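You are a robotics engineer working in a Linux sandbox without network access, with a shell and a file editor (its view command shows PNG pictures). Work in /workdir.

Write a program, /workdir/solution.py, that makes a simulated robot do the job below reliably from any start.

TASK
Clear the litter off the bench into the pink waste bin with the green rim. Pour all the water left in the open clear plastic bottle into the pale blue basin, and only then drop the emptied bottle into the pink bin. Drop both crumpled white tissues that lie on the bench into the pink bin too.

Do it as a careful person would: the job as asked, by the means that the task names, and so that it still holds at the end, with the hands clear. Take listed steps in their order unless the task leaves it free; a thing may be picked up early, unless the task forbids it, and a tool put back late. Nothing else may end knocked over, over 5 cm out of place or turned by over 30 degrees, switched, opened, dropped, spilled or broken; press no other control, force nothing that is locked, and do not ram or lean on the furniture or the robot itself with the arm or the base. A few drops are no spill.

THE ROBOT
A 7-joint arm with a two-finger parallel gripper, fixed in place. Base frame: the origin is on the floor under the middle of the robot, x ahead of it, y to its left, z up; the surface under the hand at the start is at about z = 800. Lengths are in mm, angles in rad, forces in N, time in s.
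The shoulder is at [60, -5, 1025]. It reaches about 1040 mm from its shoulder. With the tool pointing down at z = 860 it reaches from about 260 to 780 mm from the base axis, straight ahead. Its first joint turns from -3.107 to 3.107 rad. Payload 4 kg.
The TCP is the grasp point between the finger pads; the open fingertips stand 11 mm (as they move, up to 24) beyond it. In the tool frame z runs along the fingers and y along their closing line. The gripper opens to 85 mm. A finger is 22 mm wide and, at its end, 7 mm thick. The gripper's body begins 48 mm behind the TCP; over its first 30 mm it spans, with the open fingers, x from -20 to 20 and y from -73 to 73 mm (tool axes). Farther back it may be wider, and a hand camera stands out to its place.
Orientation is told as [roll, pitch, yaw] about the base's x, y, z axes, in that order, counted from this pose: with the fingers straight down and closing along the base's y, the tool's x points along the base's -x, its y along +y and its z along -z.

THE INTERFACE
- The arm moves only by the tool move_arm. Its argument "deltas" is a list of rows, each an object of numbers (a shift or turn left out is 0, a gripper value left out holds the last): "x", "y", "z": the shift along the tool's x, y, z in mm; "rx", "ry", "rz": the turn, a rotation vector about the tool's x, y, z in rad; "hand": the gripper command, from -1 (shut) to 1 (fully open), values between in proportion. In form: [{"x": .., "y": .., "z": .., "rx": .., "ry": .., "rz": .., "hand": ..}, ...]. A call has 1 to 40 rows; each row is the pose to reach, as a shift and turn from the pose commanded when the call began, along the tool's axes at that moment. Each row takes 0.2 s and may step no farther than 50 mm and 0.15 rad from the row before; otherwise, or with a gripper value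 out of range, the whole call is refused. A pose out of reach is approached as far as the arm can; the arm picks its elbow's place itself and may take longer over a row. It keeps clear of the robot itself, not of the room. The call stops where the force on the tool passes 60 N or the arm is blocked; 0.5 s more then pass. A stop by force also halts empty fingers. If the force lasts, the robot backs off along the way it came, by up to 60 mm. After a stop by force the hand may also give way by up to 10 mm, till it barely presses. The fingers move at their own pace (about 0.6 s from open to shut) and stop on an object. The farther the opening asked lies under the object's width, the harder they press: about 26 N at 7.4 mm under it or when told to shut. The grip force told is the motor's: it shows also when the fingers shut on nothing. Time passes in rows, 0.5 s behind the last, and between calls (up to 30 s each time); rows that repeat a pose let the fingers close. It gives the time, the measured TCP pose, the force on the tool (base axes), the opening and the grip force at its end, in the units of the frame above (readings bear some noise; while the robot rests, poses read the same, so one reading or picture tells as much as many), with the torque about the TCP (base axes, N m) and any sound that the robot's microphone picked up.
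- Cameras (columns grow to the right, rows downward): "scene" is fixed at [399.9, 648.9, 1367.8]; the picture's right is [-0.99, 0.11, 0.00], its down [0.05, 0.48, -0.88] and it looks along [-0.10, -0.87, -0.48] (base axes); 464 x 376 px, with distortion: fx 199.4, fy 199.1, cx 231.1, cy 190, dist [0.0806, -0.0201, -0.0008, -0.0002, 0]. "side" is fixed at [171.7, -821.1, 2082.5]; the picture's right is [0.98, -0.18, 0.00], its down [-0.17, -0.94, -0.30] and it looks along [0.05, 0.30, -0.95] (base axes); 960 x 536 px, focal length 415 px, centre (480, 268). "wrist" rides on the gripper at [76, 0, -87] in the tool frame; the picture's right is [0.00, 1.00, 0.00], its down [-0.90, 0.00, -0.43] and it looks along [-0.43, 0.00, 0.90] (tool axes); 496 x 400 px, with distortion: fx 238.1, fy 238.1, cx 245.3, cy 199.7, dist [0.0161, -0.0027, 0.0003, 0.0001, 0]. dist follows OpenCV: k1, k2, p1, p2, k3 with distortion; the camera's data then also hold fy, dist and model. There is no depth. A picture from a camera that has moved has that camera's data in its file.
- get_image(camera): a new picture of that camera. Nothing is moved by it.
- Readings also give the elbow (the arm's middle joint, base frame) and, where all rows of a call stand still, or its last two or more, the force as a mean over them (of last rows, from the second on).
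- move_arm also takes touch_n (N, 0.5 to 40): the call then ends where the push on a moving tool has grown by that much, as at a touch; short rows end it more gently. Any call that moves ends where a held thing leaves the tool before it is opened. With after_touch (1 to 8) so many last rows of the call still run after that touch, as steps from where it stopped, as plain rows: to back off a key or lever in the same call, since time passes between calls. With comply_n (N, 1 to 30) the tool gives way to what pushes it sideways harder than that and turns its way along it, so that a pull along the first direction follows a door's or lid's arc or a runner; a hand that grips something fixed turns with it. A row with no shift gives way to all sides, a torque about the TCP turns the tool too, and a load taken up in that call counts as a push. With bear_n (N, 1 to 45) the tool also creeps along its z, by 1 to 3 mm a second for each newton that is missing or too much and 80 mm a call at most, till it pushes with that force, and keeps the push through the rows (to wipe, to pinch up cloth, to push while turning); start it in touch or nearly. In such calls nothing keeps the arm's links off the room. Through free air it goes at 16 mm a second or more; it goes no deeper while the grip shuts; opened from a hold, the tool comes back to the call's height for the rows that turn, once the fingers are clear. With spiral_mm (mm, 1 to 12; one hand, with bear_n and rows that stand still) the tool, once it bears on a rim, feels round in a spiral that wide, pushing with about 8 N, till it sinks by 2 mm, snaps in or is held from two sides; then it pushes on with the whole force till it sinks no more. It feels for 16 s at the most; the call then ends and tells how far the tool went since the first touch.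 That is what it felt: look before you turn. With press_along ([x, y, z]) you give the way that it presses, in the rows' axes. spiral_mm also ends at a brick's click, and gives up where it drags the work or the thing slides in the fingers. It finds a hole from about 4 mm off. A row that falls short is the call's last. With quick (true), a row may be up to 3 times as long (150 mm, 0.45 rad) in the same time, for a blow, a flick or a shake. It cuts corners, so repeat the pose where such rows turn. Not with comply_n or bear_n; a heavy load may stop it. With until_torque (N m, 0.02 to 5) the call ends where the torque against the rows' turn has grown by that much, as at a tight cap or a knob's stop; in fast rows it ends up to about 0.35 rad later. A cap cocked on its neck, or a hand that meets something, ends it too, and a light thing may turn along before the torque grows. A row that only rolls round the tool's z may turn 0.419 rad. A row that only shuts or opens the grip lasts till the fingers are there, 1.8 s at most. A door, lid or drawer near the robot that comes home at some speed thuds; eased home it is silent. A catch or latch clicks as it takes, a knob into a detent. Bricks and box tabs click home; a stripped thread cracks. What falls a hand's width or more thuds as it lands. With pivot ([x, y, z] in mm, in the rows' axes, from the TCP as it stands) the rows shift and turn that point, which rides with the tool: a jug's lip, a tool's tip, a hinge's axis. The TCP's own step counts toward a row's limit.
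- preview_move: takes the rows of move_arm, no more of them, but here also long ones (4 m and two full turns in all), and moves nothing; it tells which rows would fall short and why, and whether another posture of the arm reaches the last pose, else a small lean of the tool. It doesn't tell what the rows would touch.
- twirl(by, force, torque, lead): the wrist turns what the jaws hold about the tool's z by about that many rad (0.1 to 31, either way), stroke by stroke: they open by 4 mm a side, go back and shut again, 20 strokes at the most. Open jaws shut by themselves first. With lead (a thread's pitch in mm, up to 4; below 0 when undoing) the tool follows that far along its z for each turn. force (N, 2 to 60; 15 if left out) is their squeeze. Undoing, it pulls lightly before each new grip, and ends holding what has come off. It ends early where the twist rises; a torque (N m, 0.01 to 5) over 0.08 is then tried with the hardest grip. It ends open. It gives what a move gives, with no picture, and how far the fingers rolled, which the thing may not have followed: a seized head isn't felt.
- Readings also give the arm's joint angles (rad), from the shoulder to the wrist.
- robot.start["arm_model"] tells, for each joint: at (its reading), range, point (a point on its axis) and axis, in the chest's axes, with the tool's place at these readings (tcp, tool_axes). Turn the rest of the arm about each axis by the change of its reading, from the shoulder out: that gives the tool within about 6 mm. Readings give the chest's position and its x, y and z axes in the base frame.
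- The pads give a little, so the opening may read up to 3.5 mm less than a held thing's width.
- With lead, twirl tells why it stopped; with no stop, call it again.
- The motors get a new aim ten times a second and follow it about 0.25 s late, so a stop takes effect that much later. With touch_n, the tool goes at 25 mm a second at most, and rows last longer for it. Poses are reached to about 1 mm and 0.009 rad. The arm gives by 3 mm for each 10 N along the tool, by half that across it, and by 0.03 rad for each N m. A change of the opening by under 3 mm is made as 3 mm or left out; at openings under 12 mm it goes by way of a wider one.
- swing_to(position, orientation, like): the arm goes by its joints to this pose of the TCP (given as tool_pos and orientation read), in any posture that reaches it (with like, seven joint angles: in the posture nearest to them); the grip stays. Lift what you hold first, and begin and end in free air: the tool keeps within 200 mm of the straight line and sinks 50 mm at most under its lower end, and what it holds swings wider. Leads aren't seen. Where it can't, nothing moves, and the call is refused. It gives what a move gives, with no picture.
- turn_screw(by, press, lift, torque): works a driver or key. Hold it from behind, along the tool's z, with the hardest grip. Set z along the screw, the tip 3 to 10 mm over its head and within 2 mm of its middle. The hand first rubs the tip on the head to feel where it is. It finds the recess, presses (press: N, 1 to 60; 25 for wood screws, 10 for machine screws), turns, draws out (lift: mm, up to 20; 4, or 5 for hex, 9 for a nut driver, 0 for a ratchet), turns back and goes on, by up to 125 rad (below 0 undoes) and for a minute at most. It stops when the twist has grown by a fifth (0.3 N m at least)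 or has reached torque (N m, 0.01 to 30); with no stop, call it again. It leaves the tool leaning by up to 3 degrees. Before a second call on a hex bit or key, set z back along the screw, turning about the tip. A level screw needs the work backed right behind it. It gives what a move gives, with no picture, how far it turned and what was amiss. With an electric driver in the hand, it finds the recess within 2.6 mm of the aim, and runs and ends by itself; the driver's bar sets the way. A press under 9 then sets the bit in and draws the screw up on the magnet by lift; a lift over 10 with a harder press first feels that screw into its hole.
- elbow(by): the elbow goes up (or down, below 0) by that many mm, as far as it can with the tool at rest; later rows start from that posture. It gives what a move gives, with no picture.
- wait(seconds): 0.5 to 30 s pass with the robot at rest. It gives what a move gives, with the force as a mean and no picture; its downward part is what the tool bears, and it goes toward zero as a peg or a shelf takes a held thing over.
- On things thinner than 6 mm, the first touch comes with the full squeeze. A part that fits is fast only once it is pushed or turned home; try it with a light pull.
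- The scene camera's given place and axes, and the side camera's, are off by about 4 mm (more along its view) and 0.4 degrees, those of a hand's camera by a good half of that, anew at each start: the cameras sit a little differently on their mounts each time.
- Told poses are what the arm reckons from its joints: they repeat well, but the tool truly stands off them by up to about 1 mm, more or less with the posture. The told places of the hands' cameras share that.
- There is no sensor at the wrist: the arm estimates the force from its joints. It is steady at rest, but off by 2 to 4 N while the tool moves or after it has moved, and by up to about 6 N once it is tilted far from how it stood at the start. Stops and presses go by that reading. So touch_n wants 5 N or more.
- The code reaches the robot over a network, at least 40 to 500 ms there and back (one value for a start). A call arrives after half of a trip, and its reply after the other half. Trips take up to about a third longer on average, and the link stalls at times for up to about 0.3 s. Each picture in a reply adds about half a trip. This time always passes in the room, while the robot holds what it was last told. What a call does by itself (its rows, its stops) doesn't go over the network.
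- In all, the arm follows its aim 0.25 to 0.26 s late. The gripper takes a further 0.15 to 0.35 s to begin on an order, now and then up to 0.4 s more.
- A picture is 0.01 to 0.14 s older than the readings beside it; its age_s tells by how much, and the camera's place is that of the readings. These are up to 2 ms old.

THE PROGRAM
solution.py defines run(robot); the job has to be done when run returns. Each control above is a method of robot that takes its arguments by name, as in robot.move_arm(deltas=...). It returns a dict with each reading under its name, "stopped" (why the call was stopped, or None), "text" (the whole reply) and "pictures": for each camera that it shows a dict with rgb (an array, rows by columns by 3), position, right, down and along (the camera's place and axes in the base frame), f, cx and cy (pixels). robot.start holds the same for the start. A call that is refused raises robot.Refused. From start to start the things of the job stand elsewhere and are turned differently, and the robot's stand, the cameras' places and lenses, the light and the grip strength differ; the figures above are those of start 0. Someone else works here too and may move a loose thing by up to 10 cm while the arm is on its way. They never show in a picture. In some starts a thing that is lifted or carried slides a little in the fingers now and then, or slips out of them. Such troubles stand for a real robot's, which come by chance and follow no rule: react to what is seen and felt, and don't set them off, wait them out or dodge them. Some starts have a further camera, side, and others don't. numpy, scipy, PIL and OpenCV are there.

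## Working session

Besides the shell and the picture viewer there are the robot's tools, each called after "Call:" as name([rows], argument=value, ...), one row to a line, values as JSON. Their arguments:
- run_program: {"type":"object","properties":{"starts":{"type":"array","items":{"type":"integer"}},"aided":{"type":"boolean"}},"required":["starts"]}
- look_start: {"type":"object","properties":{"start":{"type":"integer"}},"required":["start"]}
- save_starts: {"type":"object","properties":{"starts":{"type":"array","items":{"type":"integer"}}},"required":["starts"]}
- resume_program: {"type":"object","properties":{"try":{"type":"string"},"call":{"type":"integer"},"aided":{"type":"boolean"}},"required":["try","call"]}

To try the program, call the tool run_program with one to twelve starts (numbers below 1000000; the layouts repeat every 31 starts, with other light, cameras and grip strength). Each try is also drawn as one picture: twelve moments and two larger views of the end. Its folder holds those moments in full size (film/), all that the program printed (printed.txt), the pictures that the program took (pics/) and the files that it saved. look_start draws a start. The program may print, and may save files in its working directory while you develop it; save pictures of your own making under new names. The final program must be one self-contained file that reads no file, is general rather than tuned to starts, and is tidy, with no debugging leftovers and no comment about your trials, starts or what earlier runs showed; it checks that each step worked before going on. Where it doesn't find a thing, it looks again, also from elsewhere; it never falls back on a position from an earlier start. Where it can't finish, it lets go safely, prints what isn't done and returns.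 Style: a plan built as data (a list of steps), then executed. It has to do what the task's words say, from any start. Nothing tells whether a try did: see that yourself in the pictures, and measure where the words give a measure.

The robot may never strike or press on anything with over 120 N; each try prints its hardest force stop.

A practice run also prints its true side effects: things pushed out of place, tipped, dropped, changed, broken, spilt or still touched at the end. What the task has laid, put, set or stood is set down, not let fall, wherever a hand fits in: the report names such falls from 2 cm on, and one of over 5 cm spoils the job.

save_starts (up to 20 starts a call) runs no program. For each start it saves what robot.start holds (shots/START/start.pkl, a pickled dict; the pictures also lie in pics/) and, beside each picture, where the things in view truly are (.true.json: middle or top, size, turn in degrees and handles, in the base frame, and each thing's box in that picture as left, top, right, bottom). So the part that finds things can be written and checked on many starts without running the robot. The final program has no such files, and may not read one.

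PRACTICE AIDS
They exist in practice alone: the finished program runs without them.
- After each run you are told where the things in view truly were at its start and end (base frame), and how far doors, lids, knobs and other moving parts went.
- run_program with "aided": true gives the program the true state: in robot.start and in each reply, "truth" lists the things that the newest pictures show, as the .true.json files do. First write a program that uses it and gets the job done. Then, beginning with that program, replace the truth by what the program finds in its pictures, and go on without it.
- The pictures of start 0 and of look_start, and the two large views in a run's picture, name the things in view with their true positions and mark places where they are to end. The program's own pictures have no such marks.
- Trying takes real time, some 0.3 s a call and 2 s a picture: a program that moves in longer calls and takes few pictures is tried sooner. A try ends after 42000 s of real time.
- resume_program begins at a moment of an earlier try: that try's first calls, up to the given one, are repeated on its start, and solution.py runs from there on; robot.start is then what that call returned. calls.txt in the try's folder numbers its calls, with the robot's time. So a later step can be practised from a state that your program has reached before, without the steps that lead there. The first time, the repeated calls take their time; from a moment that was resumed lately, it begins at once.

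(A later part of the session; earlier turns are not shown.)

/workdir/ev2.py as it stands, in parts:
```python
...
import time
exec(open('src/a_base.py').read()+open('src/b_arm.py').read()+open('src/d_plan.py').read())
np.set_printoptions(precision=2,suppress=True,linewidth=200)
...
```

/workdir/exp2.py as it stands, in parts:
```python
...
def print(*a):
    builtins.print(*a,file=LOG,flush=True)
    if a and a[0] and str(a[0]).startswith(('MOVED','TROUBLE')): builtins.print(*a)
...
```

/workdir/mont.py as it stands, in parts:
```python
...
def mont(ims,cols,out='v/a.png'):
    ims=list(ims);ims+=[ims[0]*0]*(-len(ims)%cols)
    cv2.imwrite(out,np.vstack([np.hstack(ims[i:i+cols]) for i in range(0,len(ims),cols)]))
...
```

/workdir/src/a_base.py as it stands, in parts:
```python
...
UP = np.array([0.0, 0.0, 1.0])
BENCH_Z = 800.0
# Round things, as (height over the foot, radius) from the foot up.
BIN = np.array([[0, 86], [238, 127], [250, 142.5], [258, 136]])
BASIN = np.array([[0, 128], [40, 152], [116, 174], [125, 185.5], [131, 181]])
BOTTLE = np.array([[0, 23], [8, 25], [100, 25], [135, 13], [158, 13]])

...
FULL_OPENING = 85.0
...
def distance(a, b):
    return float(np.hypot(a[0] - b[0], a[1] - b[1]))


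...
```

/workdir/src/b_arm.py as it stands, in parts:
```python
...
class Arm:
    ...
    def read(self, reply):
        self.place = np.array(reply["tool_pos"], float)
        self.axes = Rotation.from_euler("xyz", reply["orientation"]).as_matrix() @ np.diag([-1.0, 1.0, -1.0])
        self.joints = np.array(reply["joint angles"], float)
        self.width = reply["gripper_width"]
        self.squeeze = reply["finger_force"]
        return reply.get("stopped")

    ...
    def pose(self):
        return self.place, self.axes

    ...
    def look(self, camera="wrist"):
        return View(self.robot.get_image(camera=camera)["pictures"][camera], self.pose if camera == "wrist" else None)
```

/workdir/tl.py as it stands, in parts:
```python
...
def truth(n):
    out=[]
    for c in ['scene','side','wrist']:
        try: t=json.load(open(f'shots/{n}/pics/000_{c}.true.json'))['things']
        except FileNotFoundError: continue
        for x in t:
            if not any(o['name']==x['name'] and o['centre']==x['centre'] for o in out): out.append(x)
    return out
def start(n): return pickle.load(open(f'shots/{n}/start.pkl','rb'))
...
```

Call:
run_program(starts=[10,13,28,5,38,58], aided=true)

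```text
start 10: the program crashed; ended at 71 s after 32 calls; force stops 0; side effects: none; picture: runs/005_start10/film.png
truly, at the start (base frame, mm): empty water bottle middle [179.0, -391.0, 879.0], turned -175.0 degrees; pale blue basin middle [151.0, -764.0, 866.0], turned -57.0 degrees; pink waste bin middle [515.0, -342.0, 929.0], turned -65.0 degrees; crumpled tissue middle [260.0, -249.0, 812.0], its own corners [[253.0, -272.0, 805.0], [201.0, -281.0, 823.0], [299.0, -202.0, 819.0], [307.0, -211.0, 800.0]], 26% lying open; crumpled tissue middle [-51.0, -552.0, 812.0], its own corners [[2.0, -536.0, 808.0], [-23.0, -512.0, 816.0], [-107.0, -553.0, 816.0], [-71.0, -608.0, 800.0]], 35% lying open
truly, at the end (base frame, mm): empty water bottle middle [520.0, -336.0, 828.0], turned -94.0 degrees; pale blue basin middle [151.0, -764.0, 866.0], turned -57.0 degrees; pink waste bin middle [515.0, -342.0, 929.0], turned -66.0 degrees; crumpled tissue middle [260.0, -249.0, 812.0], its own corners [[253.0, -272.0, 805.0], [201.0, -281.0, 823.0], [299.0, -202.0, 819.0], [307.0, -211.0, 800.0]], 26% lying open; crumpled tissue middle [-51.0, -552.0, 812.0], its own corners [[2.0, -536.0, 808.0], [-23.0, -512.0, 816.0], [-107.0, -553.0, 816.0], [-71.0, -608.0, 800.0]], 35% lying open
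truly, parts that move: blue bench drawer slides from 0 (shut) to 330 (open) mm: 0 at the start, 0 to 0 on the way, 0 at the end; green bench drawer slides from 0 (shut) to 330 (open) mm: 0 at the start, 0 to 0 on the way, 0 at the end; spray bottle trigger turns from 0 (shut) to 20 (open) degrees: -0 at the start, -0 to -0 on the way, -0 at the end
Traceback (most recent call last):
  File "solution.py", line 437, in run
    travel((K.around(az,440,1120),attitude(az,np.radians(90),2.85)),1);look('survey2')
    ~~~~~~^^^^^^^^^^^^^^^^^^^^^^^^^^^^^^^^^^^^^^^^^^^^^^^^^^^^^^^^^^^^
  File "solution.py", line 403, in travel
    first,second,end=r
    ^^^^^^^^^^^^^^^^
TypeError: cannot unpack non-iterable NoneType object

start 13: the program ran to its end; ended at 165 s after 70 calls; force stops 0; side effects: none; picture: runs/005_start13/film.png
truly, at the start (base frame, mm): empty water bottle middle [316.0, -511.0, 879.0], turned 13.0 degrees; pale blue basin middle [165.0, -770.0, 866.0], turned 49.0 degrees; pink waste bin middle [484.0, -376.0, 929.0], turned 51.0 degrees; crumpled tissue middle [260.0, -249.0, 812.0], its own corners [[253.0, -272.0, 805.0], [201.0, -281.0, 823.0], [299.0, -202.0, 819.0], [307.0, -211.0, 800.0]], 26% lying open; crumpled tissue middle [-51.0, -552.0, 812.0], its own corners [[2.0, -536.0, 808.0], [-23.0, -512.0, 816.0], [-107.0, -553.0, 816.0], [-71.0, -608.0, 800.0]], 35% lying open
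truly, at the end (base frame, mm): empty water bottle middle [486.0, -370.0, 829.0], turned 106.0 degrees; pale blue basin middle [165.0, -770.0, 866.0], turned 49.0 degrees; pink waste bin middle [485.0, -376.0, 929.0], turned 51.0 degrees; crumpled tissue middle [495.0, -418.0, 815.0], its own corners [[471.0, -412.0, 828.0], [441.0, -450.0, 824.0], [555.0, -416.0, 821.0], [543.0, -382.0, 812.0]], 25% lying open; crumpled tissue middle [521.0, -399.0, 824.0], its own corners [[559.0, -368.0, 804.0], [559.0, -379.0, 833.0], [491.0, -416.0, 858.0], [472.0, -419.0, 824.0]], 23% lying open
truly, parts that move: spray bottle trigger turns from 0 (shut) to 20 (open) degrees: -0 at the start, -0 to -0 on the way, -0 at the end

start 28: the program crashed; ended at 66 s after 31 calls; force stops 0; side effects: none; picture: runs/005_start28/film.png
truly, at the start (base frame, mm): empty water bottle middle [390.0, -66.0, 879.0], turned -100.0 degrees; pale blue basin middle [621.0, -365.0, 866.0], turned 108.0 degrees; pink waste bin middle [524.0, 197.0, 929.0], turned -1.0 degrees; crumpled tissue middle [310.0, 58.0, 812.0], its own corners [[321.0, 37.0, 805.0], [290.0, -6.0, 823.0], [305.0, 119.0, 819.0], [316.0, 118.0, 800.0]], 26% lying open; crumpled tissue middle [305.0, -376.0, 812.0], its own corners [[330.0, -328.0, 808.0], [296.0, -328.0, 816.0], [265.0, -417.0, 816.0], [329.0, -430.0, 800.0]], 35% lying open
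truly, at the end (base frame, mm): empty water bottle middle [540.0, 186.0, 828.0], turned -42.0 degrees; pale blue basin middle [621.0, -365.0, 866.0], turned 108.0 degrees; pink waste bin middle [524.0, 198.0, 929.0], turned -1.0 degrees; crumpled tissue middle [310.0, 58.0, 812.0], its own corners [[321.0, 37.0, 805.0], [290.0, -6.0, 823.0], [305.0, 119.0, 819.0], [316.0, 118.0, 800.0]], 26% lying open; crumpled tissue middle [305.0, -376.0, 812.0], its own corners [[330.0, -328.0, 808.0], [296.0, -328.0, 816.0], [265.0, -417.0, 816.0], [329.0, -430.0, 800.0]], 35% lying open
truly, parts that move: spray bottle trigger turns from 0 (shut) to 20 (open) degrees: -0 at the start, -0 to -0 on the way, -0 at the end
Traceback (most recent call last):
  File "solution.py", line 437, in run
    travel((K.around(az,440,1120),attitude(az,np.radians(90),2.85)),1);look('survey2')
    ~~~~~~^^^^^^^^^^^^^^^^^^^^^^^^^^^^^^^^^^^^^^^^^^^^^^^^^^^^^^^^^^^^
  File "solution.py", line 403, in travel
    first,second,end=r
    ^^^^^^^^^^^^^^^^
TypeError: cannot unpack non-iterable NoneType object

start 5: the program crashed; ended at 74 s after 32 calls; force stops 0; side effects: none; picture: runs/005_start5/film.png
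truly, at the start (base frame, mm): empty water bottle middle [28.0, -423.0, 879.0], turned -153.0 degrees; pale blue basin middle [168.0, -744.0, 866.0], turned -52.0 degrees; pink waste bin middle [442.0, -415.0, 929.0], turned -44.0 degrees; crumpled tissue middle [260.0, -249.0, 812.0], its own corners [[253.0, -272.0, 805.0], [201.0, -281.0, 823.0], [299.0, -202.0, 819.0], [307.0, -211.0, 800.0]], 26% lying open; crumpled tissue middle [-51.0, -552.0, 812.0], its own corners [[2.0, -536.0, 808.0], [-23.0, -512.0, 816.0], [-107.0, -553.0, 816.0], [-71.0, -608.0, 800.0]], 35% lying open
truly, at the end (base frame, mm): empty water bottle middle [450.0, -405.0, 829.0], turned -106.0 degrees; pale blue basin middle [168.0, -744.0, 866.0], turned -52.0 degrees; pink waste bin middle [443.0, -415.0, 929.0], turned -44.0 degrees; crumpled tissue middle [260.0, -249.0, 812.0], its own corners [[253.0, -272.0, 805.0], [201.0, -281.0, 823.0], [299.0, -202.0, 819.0], [307.0, -211.0, 800.0]], 26% lying open; crumpled tissue middle [-51.0, -552.0, 812.0], its own corners [[2.0, -536.0, 808.0], [-23.0, -512.0, 816.0], [-107.0, -553.0, 816.0], [-71.0, -608.0, 800.0]], 35% lying open
truly, parts that move: green bench drawer slides from 0 (shut) to 330 (open) mm: 0 at the start, 0 to 0 on the way, 0 at the end; blue bench drawer slides from 0 (shut) to 330 (open) mm: 0 at the start, 0 to 0 on the way, 0 at the end; spray bottle trigger turns from 0 (shut) to 20 (open) degrees: -0 at the start, -0 to -0 on the way, -0 at the end
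Traceback (most recent call last):
  File "solution.py", line 437, in run
    travel((K.around(az,440,1120),attitude(az,np.radians(90),2.85)),1);look('survey2')
    ~~~~~~^^^^^^^^^^^^^^^^^^^^^^^^^^^^^^^^^^^^^^^^^^^^^^^^^^^^^^^^^^^^
  File "solution.py", line 403, in travel
    first,second,end=r
    ^^^^^^^^^^^^^^^^
TypeError: cannot unpack non-iterable NoneType object

start 38: the program crashed; ended at 66 s after 32 calls; force stops 0; side effects: none; picture: runs/005_start38/film.png
truly, at the start (base frame, mm): empty water bottle middle [243.0, -535.0, 879.0], turned 164.0 degrees; pale blue basin middle [175.0, -811.0, 866.0], turned -135.0 degrees; pink waste bin middle [457.0, -448.0, 929.0], turned 54.0 degrees; crumpled tissue middle [295.0, -284.0, 812.0], its own corners [[288.0, -307.0, 805.0], [236.0, -316.0, 823.0], [335.0, -237.0, 819.0], [343.0, -246.0, 800.0]], 26% lying open; crumpled tissue middle [-15.0, -587.0, 812.0], its own corners [[37.0, -571.0, 808.0], [13.0, -548.0, 816.0], [-72.0, -589.0, 816.0], [-36.0, -643.0, 800.0]], 35% lying open
truly, at the end (base frame, mm): empty water bottle middle [462.0, -444.0, 829.0], turned 70.0 degrees; pale blue basin middle [175.0, -811.0, 866.0], turned -135.0 degrees; pink waste bin middle [457.0, -448.0, 929.0], turned 54.0 degrees; crumpled tissue middle [295.0, -284.0, 812.0], its own corners [[288.0, -307.0, 805.0], [236.0, -316.0, 823.0], [335.0, -237.0, 819.0], [343.0, -246.0, 800.0]], 26% lying open; crumpled tissue middle [-15.0, -587.0, 812.0], its own corners [[37.0, -571.0, 808.0], [13.0, -548.0, 816.0], [-72.0, -589.0, 816.0], [-36.0, -643.0, 800.0]], 35% lying open
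truly, parts that move: blue bench drawer slides from 0 (shut) to 330 (open) mm: 0 at the start, 0 to 0 on the way, 0 at the end; green bench drawer slides from 0 (shut) to 330 (open) mm: 0 at the start, 0 to 0 on the way, 0 at the end; spray bottle trigger turns from 0 (shut) to 20 (open) degrees: -0 at the start, -0 to -0 on the way, -0 at the end
Traceback (most recent call last):
  File "solution.py", line 437, in run
    travel((K.around(az,440,1120),attitude(az,np.radians(90),2.85)),1);look('survey2')
    ~~~~~~^^^^^^^^^^^^^^^^^^^^^^^^^^^^^^^^^^^^^^^^^^^^^^^^^^^^^^^^^^^^
  File "solution.py", line 403, in travel
    first,second,end=r
    ^^^^^^^^^^^^^^^^
TypeError: cannot unpack non-iterable NoneType object

start 58: the program crashed; ended at 72 s after 32 calls; force stops 0; side effects: none; picture: runs/005_start58/film.png
truly, at the start (base frame, mm): empty water bottle middle [151.0, -406.0, 879.0], turned 4.0 degrees; pale blue basin middle [105.0, -826.0, 866.0], turned 136.0 degrees; pink waste bin middle [334.0, -518.0, 929.0], turned -137.0 degrees; crumpled tissue middle [225.0, -284.0, 812.0], its own corners [[217.0, -307.0, 805.0], [166.0, -316.0, 823.0], [264.0, -237.0, 819.0], [272.0, -246.0, 800.0]], 26% lying open; crumpled tissue middle [-86.0, -587.0, 812.0], its own corners [[-33.0, -571.0, 808.0], [-58.0, -548.0, 816.0], [-142.0, -589.0, 816.0], [-107.0, -643.0, 800.0]], 35% lying open
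truly, at the end (base frame, mm): empty water bottle middle [342.0, -512.0, 829.0], turned 62.0 degrees; pale blue basin middle [105.0, -826.0, 866.0], turned 136.0 degrees; pink waste bin middle [334.0, -518.0, 929.0], turned -137.0 degrees; crumpled tissue middle [225.0, -284.0, 812.0], its own corners [[217.0, -307.0, 805.0], [166.0, -316.0, 823.0], [264.0, -237.0, 819.0], [272.0, -246.0, 800.0]], 26% lying open; crumpled tissue middle [-86.0, -587.0, 812.0], its own corners [[-33.0, -571.0, 808.0], [-58.0, -548.0, 816.0], [-142.0, -589.0, 816.0], [-107.0, -643.0, 800.0]], 35% lying open
truly, parts that move: spray bottle trigger turns from 0 (shut) to 20 (open) degrees: -0 at the start, -0 to -0 on the way, -0 at the end
Traceback (most recent call last):
  File "solution.py", line 437, in run
    travel((K.around(az,440,1120),attitude(az,np.radians(90),2.85)),1);look('survey2')
    ~~~~~~^^^^^^^^^^^^^^^^^^^^^^^^^^^^^^^^^^^^^^^^^^^^^^^^^^^^^^^^^^^^
  File "solution.py", line 403, in travel
    first,second,end=r
    ^^^^^^^^^^^^^^^^
TypeError: cannot unpack non-iterable NoneType object
```

```bash
cd /workdir; cat > data.py <<'E'
import json,glob,cv2,numpy as np,re,os
from scipy.spatial.transform import Rotation
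def load(d):
    L=[json.loads(l) for l in open(d+'/log.jsonl')]
    F=[f for f in sorted(glob.glob(d+'/pics/*.png')) if not os.path.basename(f).startswith('000_')]
    out=[]
    for l,f in zip(L,F):
        c=json.load(open(f[:-4]+'.json'))
        for k in ('position','right','down','along','dist'):
            if k in c: c[k]=np.array(c[k],float)
        assert np.allclose(c['position'],l['pos'],atol=.2),(f,l['pos'])
        c['rgb']=cv2.imread(f)[:,:,::-1].copy();l['pic']=c;l['file']=f;l['run']=d.split('/')[-1]
        l['cam']=f.split('_')[-1][:-4]
        c0=json.load(open(f[:-4]+'.json'))
        M=np.column_stack([c['right'],c['down'],c['along']]);T=np.column_stack([[0,1,0],[-.9018,0,-.4321],[-.4321,0,.9018]])
        R=M@T.T;l['pose']=(c['position']-R@[76,0,-87],R)
        out.append(l)
    return out
def shots(pat,*tags):
    return [l for d in sorted(glob.glob('runs/'+pat)) if os.path.exists(d+'/log.jsonl') for l in load(d) if not tags or l['tag'] in tags]
E
python3 - <<'E'
from data import *;from mont import *
S=shots('005*13','survey','survey2','tabove','tnear','theld','tbin','tbinned','binned','shut')+shots('005*10','survey')+shots('005*58','survey')
print([s['tag'] for s in S]);print(S[0]['text'][:300])
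mont([cv2.resize(s['pic']['rgb'][:,:,::-1],(310,250),interpolation=cv2.INTER_AREA) for s in S],6)
E
tail -3 runs/005_start13/out.txt | cut -c1-150; grep -E "tnear move" runs/005_start13/out.txt | cut -c1-150
```

```text
['survey', 'survey', 'survey', 'binned', 'survey2', 'survey2', 'tabove', 'tnear', 'theld', 'tbin', 'tbinned', 'tabove', 'tnear', 'theld', 'tbin', 'tbinned', 'shut', 'survey', 'survey', 'survey', 'survey', 'survey', 'survey']
taken
66 tbin move_ 159.9 [484.8, -375.4, 1174.8] [-0.86  0.56 -0.21  0.7   0.03  1.73  1.29]  85.1 0.2  
68 tbinned move_ 162.5 [484.8, -375.4, 1174.9] [-0.86  0.56 -0.21  0.7   0.03  1.73  1.29]  0.0 18.7  
70 shut move_ 165.2 [484.8, -375.4, 1174.9] [-0.86  0.56 -0.21  0.7   0.03  1.73  1.29]  85.1 0.0  
43 tnear move_ 112.2 [259.4, -248.8, 826.8] [-1.    0.41 -0.13  2.22  0.11  0.51  1.42]  70.1 0.0  
44 tnear move_ 115.2 [259.9, -248.7, 826.9] [-1.01  0.41 -0.14  2.22  0.1   0.51  1.43]  1.9 22.9  
45 tnear move_ 117.8 [260.7, -248.0, 1100.4] [-1.03  0.02 -0.14  1.67  0.01  1.45  1.52]  1.9 22.5  
58 tnear move_ 139.1 [-50.7, -552.3, 826.0] [-1.78  0.81 -0.01  1.37  0.01  0.96  2.39]  70.1 0.1  
59 tnear move_ 145.4 [-50.8, -552.2, 826.3] [-1.78  0.81 -0.01  1.37  0.01  0.96  2.39]  2.4 6.5  
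60 tnear move_ 148.1 [-51.6, -552.7, 1100.1] [-1.78  0.65 -0.01  0.76  0.    1.73  2.38]  2.4 7.2  
```

View /workdir/v/a.png

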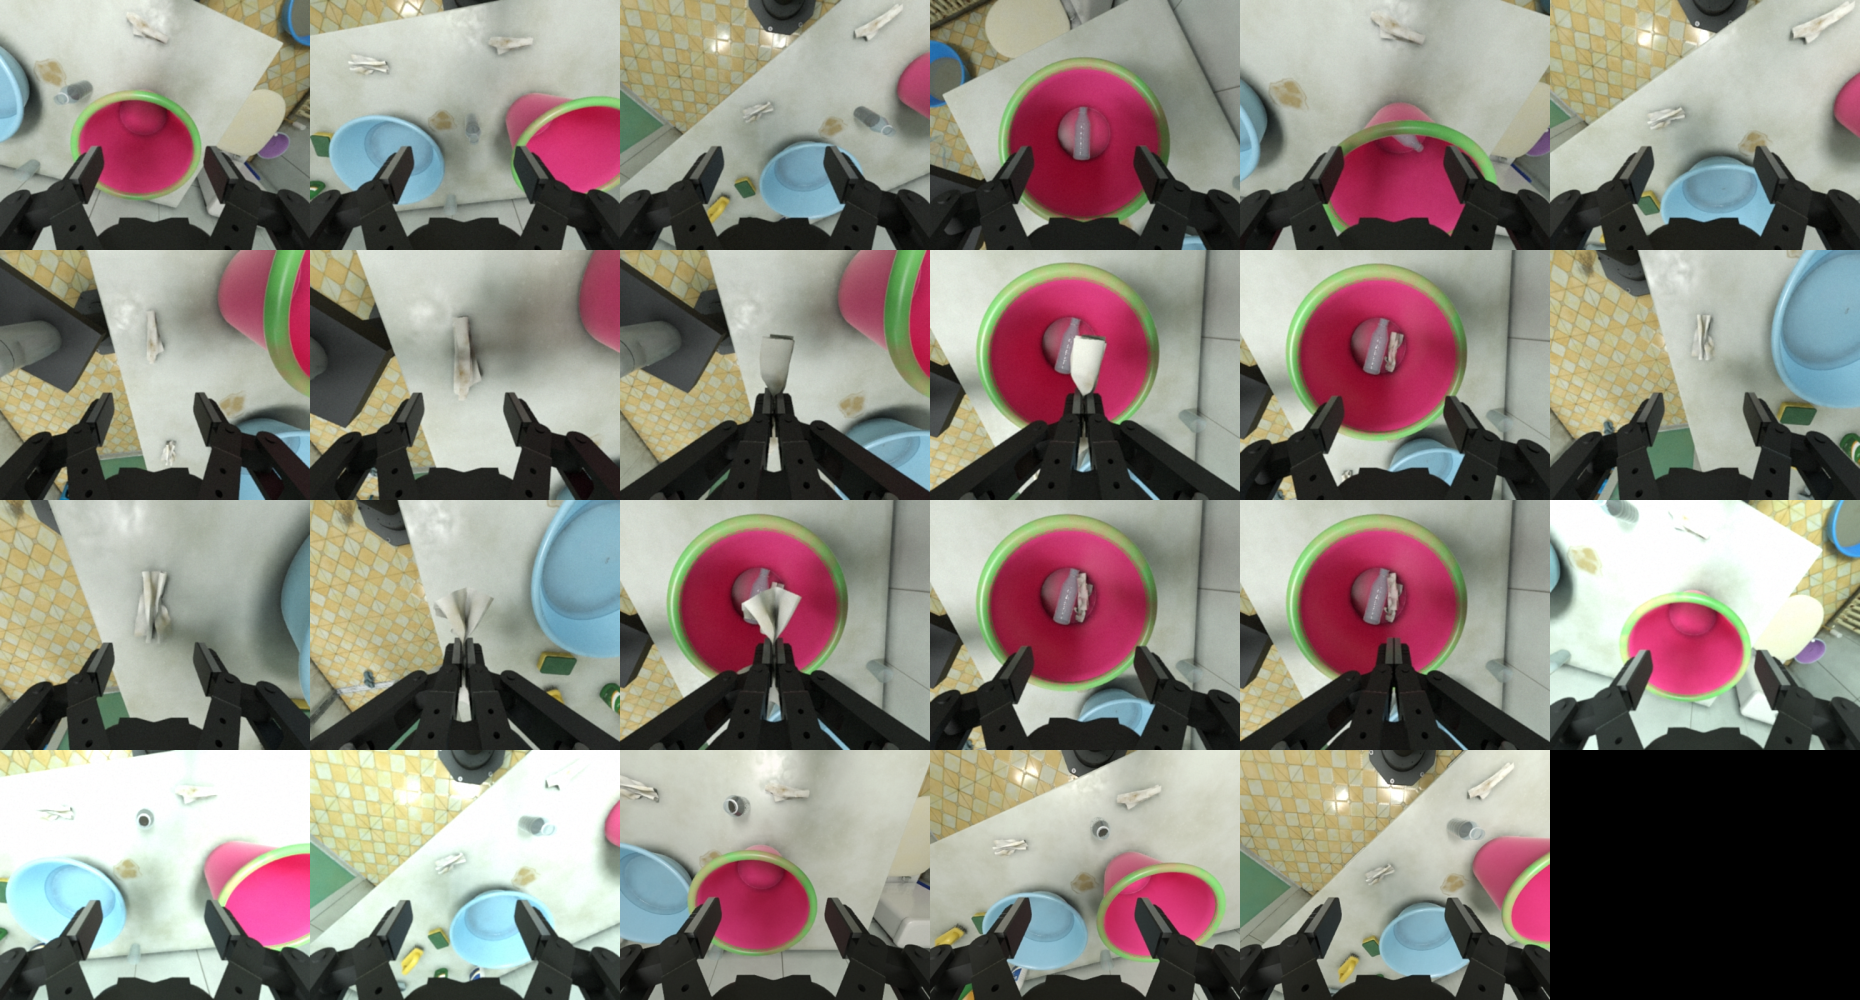

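```bash
cd /workdir; cat > src/c_see.py <<'E'


# ---------------------------------------------------------------- seeing

class View:
    """A picture with its camera. For the hand's camera, the tool's pose and opening mask out the fingers."""

    def __init__(self, picture, pose=None, opening=FULL_OPENING):
        self.origin = np.array(picture["position"], float)
        self.axes = np.column_stack([picture["right"], picture["down"], picture["along"]])
        self.focal = np.array([picture["f"], picture.get("fy", picture["f"])])
        self.centre = np.array([picture["cx"], picture["cy"]])
        self.distortion = picture.get("dist", np.zeros(5))
        self.free = np.ones(picture["rgb"].shape[:2], np.uint8)
        self.free[[0, -1]] = self.free[:, [0, -1]] = 0
        if pose is not None:
            self.mask_hand(pose, opening)
        rgb = cv2.GaussianBlur(picture["rgb"].astype(np.float32), (0, 0), 0.7) + 6
        lit = rgb[(self.free > 0) & (rgb.min(-1) > np.median(rgb.min(-1)))]
        grey = np.median(lit, axis=0) if len(lit) else np.ones(3, np.float32)
        self.log = np.log(rgb / grey)

    def mask_hand(self, pose, opening):
        half, tip = opening / 2, np.interp(opening, [0, 50, FULL_OPENING], [24, 22, 11])
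        pad = [[x, half + y, z] for x in (-13, 13) for y in (-3, 13) for z in (-25, tip + 3)]
        links = [[x, y, z] for x in (-21, 21) for y, z in ((half - 9, tip - 36), (half + 30, tip - 40), (75, -62), (5, -62))]
        palm = [[x, y, z] for x in (0, 24) for y in (0, 32) for z in (-48, -62)]
        for part, side in itertools.product((pad, links, palm), (1, -1)):
            pixels = self.project(np.array(part) * [1, side, 1] @ pose[1].T + pose[0], widest=4.0)
            cv2.fillConvexPoly(self.free, cv2.convexHull(pixels.astype(np.int32)), 0)
        self.free = cv2.erode(self.free, disc(5))

    def project(self, points, widest=2.0):
        """Pixels of points in the base frame; far outside the picture for those not in front of the lens."""
        x, y, z = np.moveaxis((np.asarray(points) - self.origin) @ self.axes, -1, 0)
        x, y = x / np.maximum(z, 1), y / np.maximum(z, 1)
        k1, k2, p1, p2, k3 = self.distortion
        r2 = np.minimum(x * x + y * y, widest ** 2)
        radial = 1 + r2 * (k1 + r2 * (k2 + r2 * k3))
        pixels = np.stack([x * radial + 2 * p1 * x * y + p2 * (r2 + 2 * x * x),
                           y * radial + 2 * p2 * x * y + p1 * (r2 + 2 * y * y)], -1) * self.focal + self.centre
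        pixels[(z <= 1) | (r2 >= widest ** 2)] = -1000
        return pixels.astype(np.float32)

    def sample(self, points):
        """The log colour, against the picture's grey, at a table of points, and whether each one is in sight."""
        pixels = self.project(points)
        return (cv2.remap(self.log, pixels, None, cv2.INTER_LINEAR),
                cv2.remap(self.free, pixels, None, cv2.INTER_NEAREST) > 0)


class Grid:
    """A square of level ground in cells."""

    def __init__(self, centre, half, cell):
        steps = np.arange(-half, half + cell / 2, cell)
        self.cell = cell
        self.xy = np.stack(np.meshgrid(centre[0] + steps, centre[1] + steps), -1)

    def level(self, z):
        return np.dstack([self.xy, np.full(self.xy.shape[:2], z)])

    def range_to(self, point):
        return np.linalg.norm(self.xy - point[:2], axis=-1)

    def peak(self, score):
        index = np.unravel_index(np.argmax(score), score.shape)
        return self.xy[index], float(score[index])


def disc(radius):
    return cv2.getStructuringElement(cv2.MORPH_ELLIPSE, (2 * int(radius) + 1,) * 2)


def band(inner, outer, cell):
    """A filter that takes the mean over a ring."""
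    radii = Grid((0, 0), cell * np.ceil(outer / cell), cell).range_to(np.zeros(2))
    ring = np.clip(np.minimum(radii - inner, outer - radii) / cell + 0.5, 0, 1)
    return ring / ring.sum()


def is_pink(log):
    red, green, blue = np.moveaxis(log, -1, 0)
    return (red - green > 0.35) & (blue - green > 0.05) & (red - blue > 0.1)


def is_green(log):
    red, green, blue = np.moveaxis(log, -1, 0)
    return (green - blue > 0.15) & (green - red > -0.1)


def is_pale_blue(log):
    red, green, blue = np.moveaxis(log, -1, 0)
    return (blue - red > 0.13) & (blue - red < 0.95) & (green - red > 0.08) & (blue - green > -0.03)


# A vessel's opening: its height and radius, the colour within it and the colour of the ring round it.
Rim = namedtuple("Rim", "z radius within around")
BIN_RIM = Rim(BENCH_Z + 252, 127.0, is_pink, is_green)
BASIN_RIM = Rim(BENCH_Z + 126, 185.0, is_pale_blue, lambda log: ~is_pale_blue(log))


def find_rim(views, rim, centre, reach):
    """The middle of a vessel within reach of a point, and how many whole rims the views showed of it."""
    grid = Grid(centre, reach + rim.radius + 20, 4.0)
    inner, outer = band(rim.radius - 15, rim.radius, grid.cell), band(rim.radius, rim.radius + 15, grid.cell)
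    score = np.zeros(grid.xy.shape[:2])
    for view in views:
        if view.origin[2] > rim.z + 60:
            log, seen = view.sample(grid.level(rim.z))
            within, around = (rim.within(log) & seen).astype(float), (rim.around(log) & seen).astype(float)
            score += (cv2.filter2D(within - around, -1, inner) + cv2.filter2D(around - within, -1, outer)) / 2
    return grid.peak(np.where(grid.range_to(centre) <= reach, score, -1))
E
sed -i 's/return View(self.robot.get_image(camera=camera)\["pictures"\]\[camera\], self.pose if camera == "wrist" else None)/picture = self.robot.get_image(camera=camera)["pictures"][camera]\n        return View(picture, self.pose if camera == "wrist" else None, self.width)/' src/b_arm.py
cat > ld.py <<'E'
from tl import *;from data import *;from mont import *
import time
exec(''.join(open(f).read() for f in sorted(glob.glob('src/[a-d]_*.py'))))
np.set_printoptions(precision=2,suppress=True,linewidth=200)
OPEN=dict(tabove=70,tnear=70,theld=2,tbin=2,shut=0,lifted=47,overbasin=47,inverted=47,inverted2=47,upright=47,binbottle=47)
def V(s): return View(s['pic'],s['pose'] if s['cam']=='wrist' else None,s.get('width',OPEN.get(s['tag'],85)))
def tr(s,k): return [np.array(t['centre']) for t in s['truth'] if k in t['name']]
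def SV(n):
    s=start(n);pose=(np.array(s['tool_pos']),Rotation.from_euler('xyz',s['orientation']).as_matrix()@np.diag([-1.,1,-1]))
    return {c:View(p,pose if c=='wrist' else None) for c,p in s['pictures'].items()}
E
python3 - <<'E'
from ld import *
for n in range(31):
    vs=SV(n);T=truth(n);o=f'{n}'
    for rim,k in ((BIN_RIM,'bin'),(BASIN_RIM,'basin')):
        g=[t['centre'] for t in T if k in t['name']][0]
        for cams in (['scene'],['wrist'],['scene','wrist']):
            c,sc=find_rim([vs[c] for c in cams],rim,np.array([60,0.]),1000)
            o+=f' {distance(c,g):4.0f} {sc:.2f}'
        o+=' |'
    print(o)
from collections import defaultdict
D=defaultdict(list)
for s in shots('00[45]*'):
    v=V(s)
    for rim,k in ((BIN_RIM,'bin'),(BASIN_RIM,'basin')):
        if tr(s,k):
            g=tr(s,k)[0];c,sc=find_rim([v],rim,g[:2],150);D[k,s['tag']].append(f'{distance(c,g):.0f}/{sc:.2f}')
for k in [('bin','binbottle'),('bin','tbin'),('bin','hover'),('bin','tabove'),('basin','hover'),('basin','lifted'),('basin','overbasin')]: print(k,*D[k])
S=[shots('005*13',t)[0] for t in ('survey','tnear','theld','lifted')]
ims=[]
for s in S:
    v=V(s);im=s['pic']['rgb'][:,:,::-1].copy();im[v.free==0]=im[v.free==0]*.6+np.array([0,0,90]);ims.append(im)
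mont(ims,4)
E
```

```text
0   27 0.29    4 0.38    4 0.52 |   12 0.40 1033 0.08   12 0.40 |
1    4 0.48  317 0.08    4 0.48 |   21 0.49    3 0.23   21 0.52 |
2    2 0.49    4 0.18    2 0.63 |    8 0.82   22 0.25    4 0.99 |
3   11 0.49    4 0.28    6 0.67 |   37 0.46    4 0.40    4 0.68 |
4   14 0.47    1 0.32   10 0.61 |   33 0.44 1053 0.08   33 0.44 |
5    8 0.49    4 0.20    8 0.69 |    5 0.89    6 0.38    5 1.14 |
6   32 0.48  410 0.09   32 0.48 |   50 0.27   92 0.17   50 0.31 |
7    5 0.67    3 0.18    5 0.82 |    7 0.88   10 0.37    7 1.06 |
8    6 0.29  460 0.08    6 0.29 |   27 0.36   33 0.17   33 0.45 |
9   10 0.42    3 0.32    5 0.63 |    6 0.75   13 0.25    4 0.95 |
10    2 0.43    2 0.40    2 0.83 |   33 0.38 1028 0.08   33 0.38 |
11    7 0.62    4 0.42    3 0.94 |   38 0.50   34 0.16   38 0.51 |
12   11 0.33  418 0.08   11 0.33 |   43 0.38   19 0.18   43 0.39 |
13    6 0.56  213 0.08    6 0.56 |    8 0.85    9 0.24    8 1.08 |
14   10 0.46  368 0.07   10 0.46 |    9 0.66    9 0.21    6 0.87 |
15    6 0.41  457 0.09    6 0.41 |    9 0.71   40 0.19    7 0.77 |
16    8 0.30  420 0.10    8 0.30 |   20 0.36   36 0.15    4 0.42 |
17    5 0.32  413 0.10    5 0.32 |    3 0.58   43 0.15    4 0.62 |
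18    3 0.52  275 0.09    6 0.54 |    6 0.75    5 0.34    5 0.98 |
19    4 0.36    8 0.22    4 0.50 |    9 0.38 1073 0.08    9 0.38 |
20   20 0.22  458 0.06   20 0.22 |   16 0.48    4 0.33    3 0.65 |
21    4 0.40  208 0.08    4 0.40 |    4 0.80   23 0.18    8 0.89 |
22   13 0.45    9 0.26    8 0.65 |   12 0.36 1136 0.08   12 0.36 |
23    8 0.34  333 0.06    8 0.34 |    4 0.69   25 0.20    0 0.80 |
24    5 0.46  428 0.09    5 0.46 |    1 0.69   27 0.27    3 0.83 |
25    5 0.34  210 0.07    5 0.34 |   18 0.46   43 0.17   18 0.51 |
26    8 0.36    8 0.17    4 0.38 |   20 0.47   43 0.14   20 0.45 |
27    3 0.39    5 0.40    1 0.74 |    5 0.56   11 0.22    5 0.76 |
28    7 0.59  210 0.10    7 0.63 |    2 0.90   10 0.41    2 1.22 |
29    9 0.51    1 0.32    5 0.77 |    9 0.80   31 0.13    9 0.84 |
30   14 0.29    4 0.12    9 0.35 |    7 0.69    4 0.48    7 1.16 |
('bin', 'binbottle') 9/0.27 10/0.25 7/0.28 9/0.27 15/0.30 9/0.27
('bin', 'tbin') 10/0.30 10/0.30
('bin', 'hover') 5/0.27 3/0.36 13/0.52 23/0.22 5/0.28 3/0.37 17/0.53 4/0.41 23/0.22 7/0.48
('bin', 'tabove') 3/0.11 150/0.00
('basin', 'hover') 7/0.31 3/0.15 1/0.15 17/0.57 7/0.31 3/0.15 5/0.15 7/0.37 17/0.56 1/0.33
('basin', 'lifted') 3/0.27 3/0.07 25/0.05 17/0.57 1/0.27 3/0.07 25/0.05 8/0.27 22/0.57 5/0.30
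('basin', 'overbasin') 7/0.10 6/0.16 1/0.15 7/0.15 7/0.10 6/0.15 1/0.15 3/0.15 7/0.15 1/0.15
```

View /workdir/v/a.png

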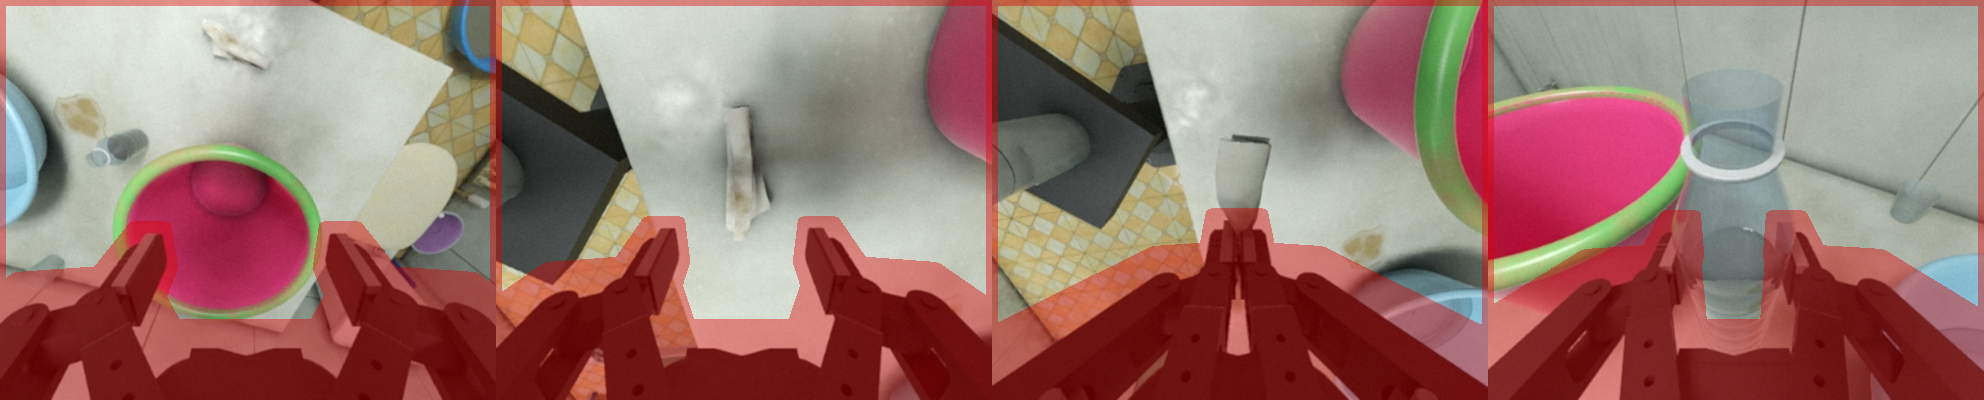

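```bash
cd /workdir; python3 - <<'E'
from ld import *
def edge(v,c,z,f,r0,r1):
    R=np.arange(r0,r1,1.);A=np.radians(np.arange(0,360,3))
    P=np.stack([c[0]+R[None]*np.cos(A)[:,None],c[1]+R[None]*np.sin(A)[:,None],np.full((len(A),len(R)),z)],-1)
    log,seen=v.sample(P);m=f(log);pts=[]
    for i in range(len(A)):
        k=np.flatnonzero(m[i,:-1]&~m[i,1:]&seen[i,:-1]&seen[i,1:])
        if len(k): pts.append(P[i,k[0],:2])
    return np.array(pts)
def fit(items,f,z0,r0,r1):
    rays=[]
    for v,c in items:
        p=edge(v,c,z0,f,r0,r1)
        if len(p): rays+=[(v.origin,np.r_[q,z0]-v.origin,c[:2]) for q in p]
    O,D,C=map(np.array,zip(*rays))
    res=least_squares(lambda x:np.linalg.norm((O+D*((x[0]-O[:,2])/D[:,2])[:,None])[:,:2]-C,axis=1)-x[1],[z0,(r0+r1)/2],loss='cauchy',f_scale=2)
    return res.x,np.median(abs(res.fun)),len(O)
S=shots('005*','survey','binned','survey2','tbinned')
I=[(V(s),tr(s,'bin')[0]) for s in S if tr(s,'bin')]
print('pink',fit(I,is_pink,1052,95,140));print('green',fit(I,is_green,1052,125,160))
I=[(V(s),tr(s,'basin')[0]) for s in S+shots('005*','overbasin') if tr(s,'basin')]
print('blue',fit(I,is_pale_blue,926,165,210))
# bottle outline
S=shots('005*','before');ims=[]
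for s in S[:6]:
    v=V(s);c=tr(s,'bottle')[0];d=c[:2]-v.origin[:2];d/=np.linalg.norm(d);side=np.array([-d[1],d[0],0])
    L,H=np.meshgrid(np.arange(-50,50,.33),np.arange(180,-30,-.33))
    px=v.project(np.r_[c[:2],800]+L[...,None]*side+H[...,None]*UP)
    im=cv2.remap(s['pic']['rgb'][:,:,::-1].copy(),px,None,cv2.INTER_CUBIC)
    for h in range(0,180,20): cv2.line(im,(0,int((180-h)/.33)),(15,int((180-h)/.33)),(0,0,255),1)
    for sg in (1,-1):
        for h,r in BOTTLE: cv2.circle(im,(int((50+sg*r)/.33),int((180-h)/.33)),2,(0,255,0),-1)
    ims.append(im)
mont(ims,6)
E
```

```text
pink (array([1044.11,  120.11]), np.float64(1.3946174124696142), 1410)
green (array([1044.27,  139.72]), np.float64(1.4273331162852685), 1346)
blue (array([918.61, 185.26]), np.float64(1.980795142308125), 974)
```

View /workdir/v/a.png

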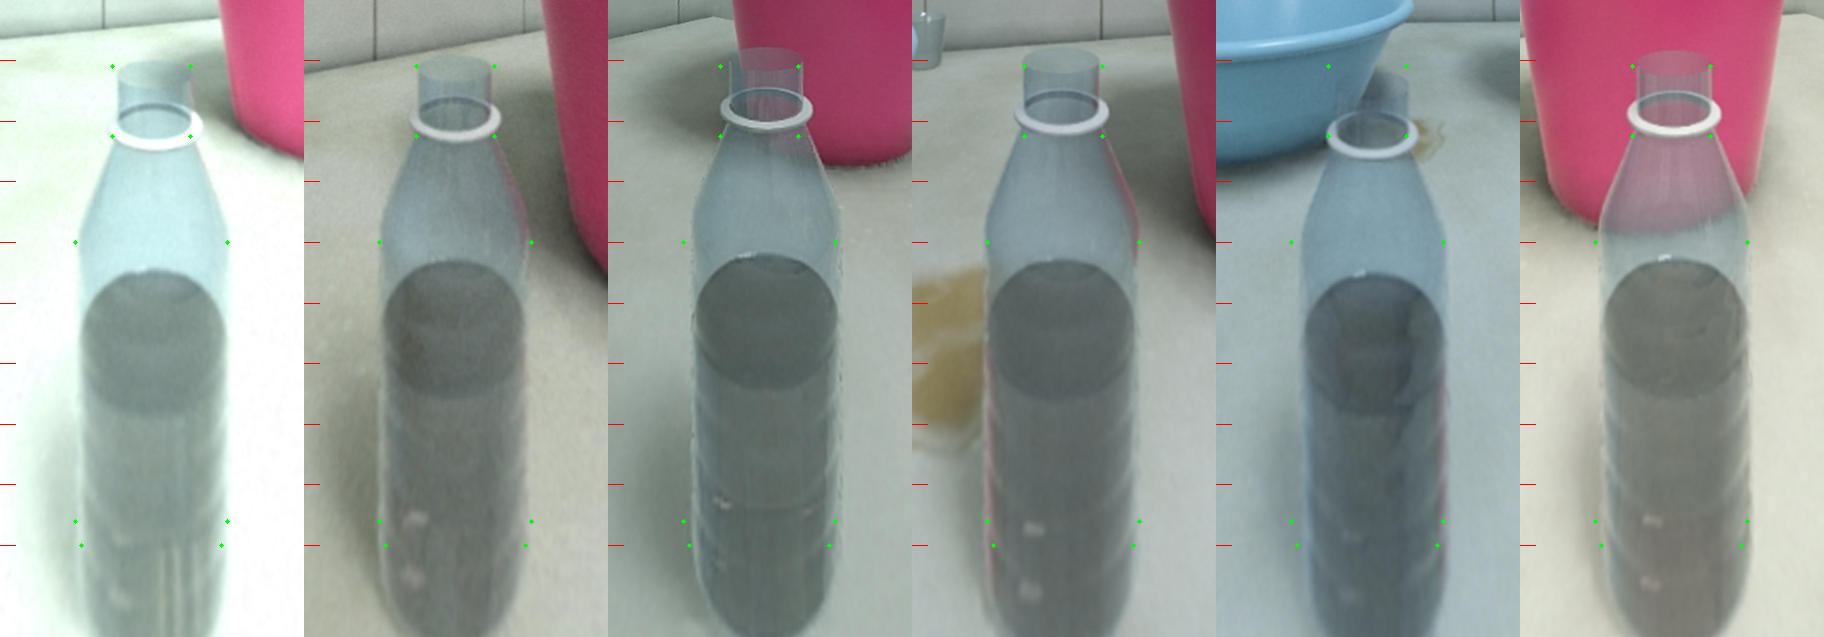

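```bash
cd /workdir; python3 - <<'E'
s=open('src/a_base.py').read()
s=s.replace("BIN = np.array([[0, 86], [238, 127], [250, 142.5], [258, 136]])","BIN = np.array([[0, 84], [236, 122], [247, 142.5], [258, 131], [247, 120]])")
s=s.replace("BOTTLE = np.array([[0, 23], [8, 25], [100, 25], [135, 13], [158, 13]])","BOTTLE = np.array([[0, 22], [6, 24.5], [105, 24.5], [138, 12.5], [158, 12.5]])")
open('src/a_base.py','w').write(s)
s=open('src/c_see.py').read()
s=s.replace("Rim(BENCH_Z + 252, 127.0","Rim(BENCH_Z + 244, 120.0").replace("Rim(BENCH_Z + 126, 185.0","Rim(BENCH_Z + 119, 185.0")
s+='''

def bench_top(views, grid):
    """The cells of the bare, grey bench, with whatever small things lie on it."""
    votes = np.zeros(grid.xy.shape[:2], np.float32)
    for view in views:
        log, seen = view.sample(grid.level(BENCH_Z))
        odd = ((np.ptp(log, axis=-1) > 0.2) | (log.max(-1) < -1.1)) & seen
        odd = cv2.morphologyEx(odd.astype(np.uint8), cv2.MORPH_CLOSE, disc(18 / grid.cell))
        _, labels, stats, _ = cv2.connectedComponentsWithStats(odd)
        wide = (stats[:, cv2.CC_STAT_AREA] * grid.cell ** 2 > 110 ** 2)[labels] & (odd > 0)
        votes += seen * np.where(wide, -0.9, 1.0)
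    return cv2.morphologyEx((votes > 0).astype(np.uint8), cv2.MORPH_OPEN, disc(45 / grid.cell)) > 0


def outline_contrast(view, pairs):
    """How much darker a bottle's outline is just inside than just outside, and how much of it is in sight.

    Each pair holds an inner and an outer table of points; pairs that face each other count with the weaker one.
    """
    total = count = 0
    for facing in pairs:
        steps, seen = [], True
        for inner, outer in facing:
            (log_in, seen_in), (log_out, seen_out) = view.sample(inner), view.sample(outer)
            steps.append(np.clip(log_out[..., 0] - log_in[..., 0], -0.2, 0.35))
            seen = seen & seen_in & seen_out
        total = total + seen * (np.min(steps, axis=0) + np.mean(steps, axis=0)) / 2
        count = count + seen
    return total / np.maximum(count, 1), count / len(pairs)


def standing_outline(view, grid, depth):
    foot = grid.level(BENCH_Z)
    ahead = (foot - view.origin) * [1, 1, 0]
    ahead /= np.linalg.norm(ahead, axis=-1, keepdims=True) + 1e-6
    aside = np.cross(UP, ahead)
    pairs = []
    for height, angle in [(h, 0.0) for h in (10, 25, 40, 55, 70, 85, 100, 114, 126, 150)] + [(5, 0.6), (5, 1.0), (5, 1.4)]:
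        radius = np.interp(height, *BOTTLE.T)
        outwards = [side * np.cos(angle) * aside - np.sin(angle) * ahead for side in (1, -1)]
        pairs.append([[foot + height * UP + (radius + d) * out for d in (-depth, depth)] for out in outwards])
    return pairs


def bottle_score(views, grid, depth):
    """The outline's contrast for a bottle standing in each cell, as a mean over the views that show the cell."""
    total = weight = 0
    for view in views:
        contrast, share = outline_contrast(view, standing_outline(view, grid, depth))
        share = share * (share > 0.5)
        total, weight = total + contrast * share, weight + share
    return total / np.maximum(weight, min(len(views), 1.5))


def find_bottle(views, grid, allowed):
    """Where the bottle stands among the allowed cells, and the contrast of its outline."""
    rough, contrast = grid.peak(np.where(allowed, bottle_score(views, grid, 7.0), -1))
    fine = Grid(rough, 10, 1.0)
    return fine.peak(bottle_score(views, fine, 7.0) + bottle_score(views, fine, 3.5))[0], contrast
'''
open('src/c_see.py','w').write(s)
E
cat > t_b.py <<'E'
from ld import *
ims=[]
def test(name,vs,b,bi,ba):
    t0=time.time();g=Grid((60,0),780,6.);bench=bench_top(vs,g)
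    ok=bench&(g.range_to(np.array([60,0]))<780)&(g.range_to(bi)>110)&(g.range_to(ba)>160)
    c,sc=find_bottle(vs,g,ok);m=bottle_score(vs,g,7.)
    c2,s2=g.peak(np.where(ok&(g.range_to(b)>60),m,-1))
    print(name,f'err {distance(c,b):.0f} sc {sc:.2f} next {s2:.2f} {c2} {time.time()-t0:.1f}s')
    im=cv2.cvtColor(np.clip(m*900,0,255).astype(np.uint8),cv2.COLOR_GRAY2BGR);im[~ok,2]=np.maximum(im[~ok,2],90);ims.append(im)
for d in sorted(glob.glob('runs/00[45]*')):
    S=[s for s in load(d) if s['tag']=='survey'];G=lambda k:[x for s in S for x in tr(s,k)][0]
    test(d[5:],[V(s) for s in S],G('bottle'),G('bin'),G('basin'))
for tag in ('hover','before','between'):
    o=[]
    for s in shots('00[45]*',tag):
        b=tr(s,'bottle')[0];g=Grid(b[:2]+[2,-1.5],140,4.);v=V(s);ok=g.range_to(v.origin)>45
        c,sc=find_bottle([v],g,ok);d=b[:2]-v.origin[:2];d/=np.linalg.norm(d);e=c-b[:2]
        o.append(f'{e@d:.0f},{e[1]*d[0]-e[0]*d[1]:.0f}/{sc:.2f}/{g.peak(np.where(ok&(g.range_to(b)>50),bottle_score([v],g,7.),-1))[1]:.2f}')
    print(tag,*o)
mont(ims,5)
E
python3 t_b.py
```

```text
004_start10 err 2 sc 0.20 next 0.11 [-12. -36.] 1.6s
004_start13 err 0 sc 0.20 next 0.12 [-12. -36.] 1.6s
004_start28 err 3 sc 0.26 next 0.13 [ 186. -258.] 1.7s
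004_start5 err 6 sc 0.28 next 0.11 [ -6. -42.] 1.8s
005_start10 err 2 sc 0.22 next 0.07 [ 582. -198.] 1.9s
005_start13 err 3 sc 0.21 next 0.13 [  18. -288.] 1.7s
005_start28 err 4 sc 0.30 next 0.12 [408. 138.] 1.8s
005_start38 err 4 sc 0.23 next 0.12 [ 144. -258.] 1.8s
005_start5 err 4 sc 0.25 next 0.14 [  30. -282.] 1.7s
005_start58 err 0 sc 0.25 next 0.07 [ 276. -678.] 1.9s
hover 19,-0/0.20/0.04 18,-0/0.17/0.11 26,1/0.23/0.08 22,5/0.22/0.04 21,-0/0.20/0.04 13,1/0.17/0.10 27,1/0.22/0.09 21,-1/0.16/0.09 21,4/0.22/0.04 20,3/0.20/0.08
before -0,0/0.28/0.13 3,-1/0.20/0.12 5,2/0.27/0.12 -1,2/0.28/0.17 -0,0/0.29/0.12 3,-1/0.20/0.12 5,2/0.27/0.11 2,1/0.23/0.09 -2,2/0.29/0.17 1,2/0.30/0.14
between 12,0/0.18/0.04 123,74/0.13/0.13 9,1/0.19/0.11 12,1/0.19/0.10 12,0/0.18/0.05 123,74/0.13/0.13 10,2/0.19/0.12 40,-3/0.09/0.08 13,1/0.18/0.10 8,0/0.15/0.07
```

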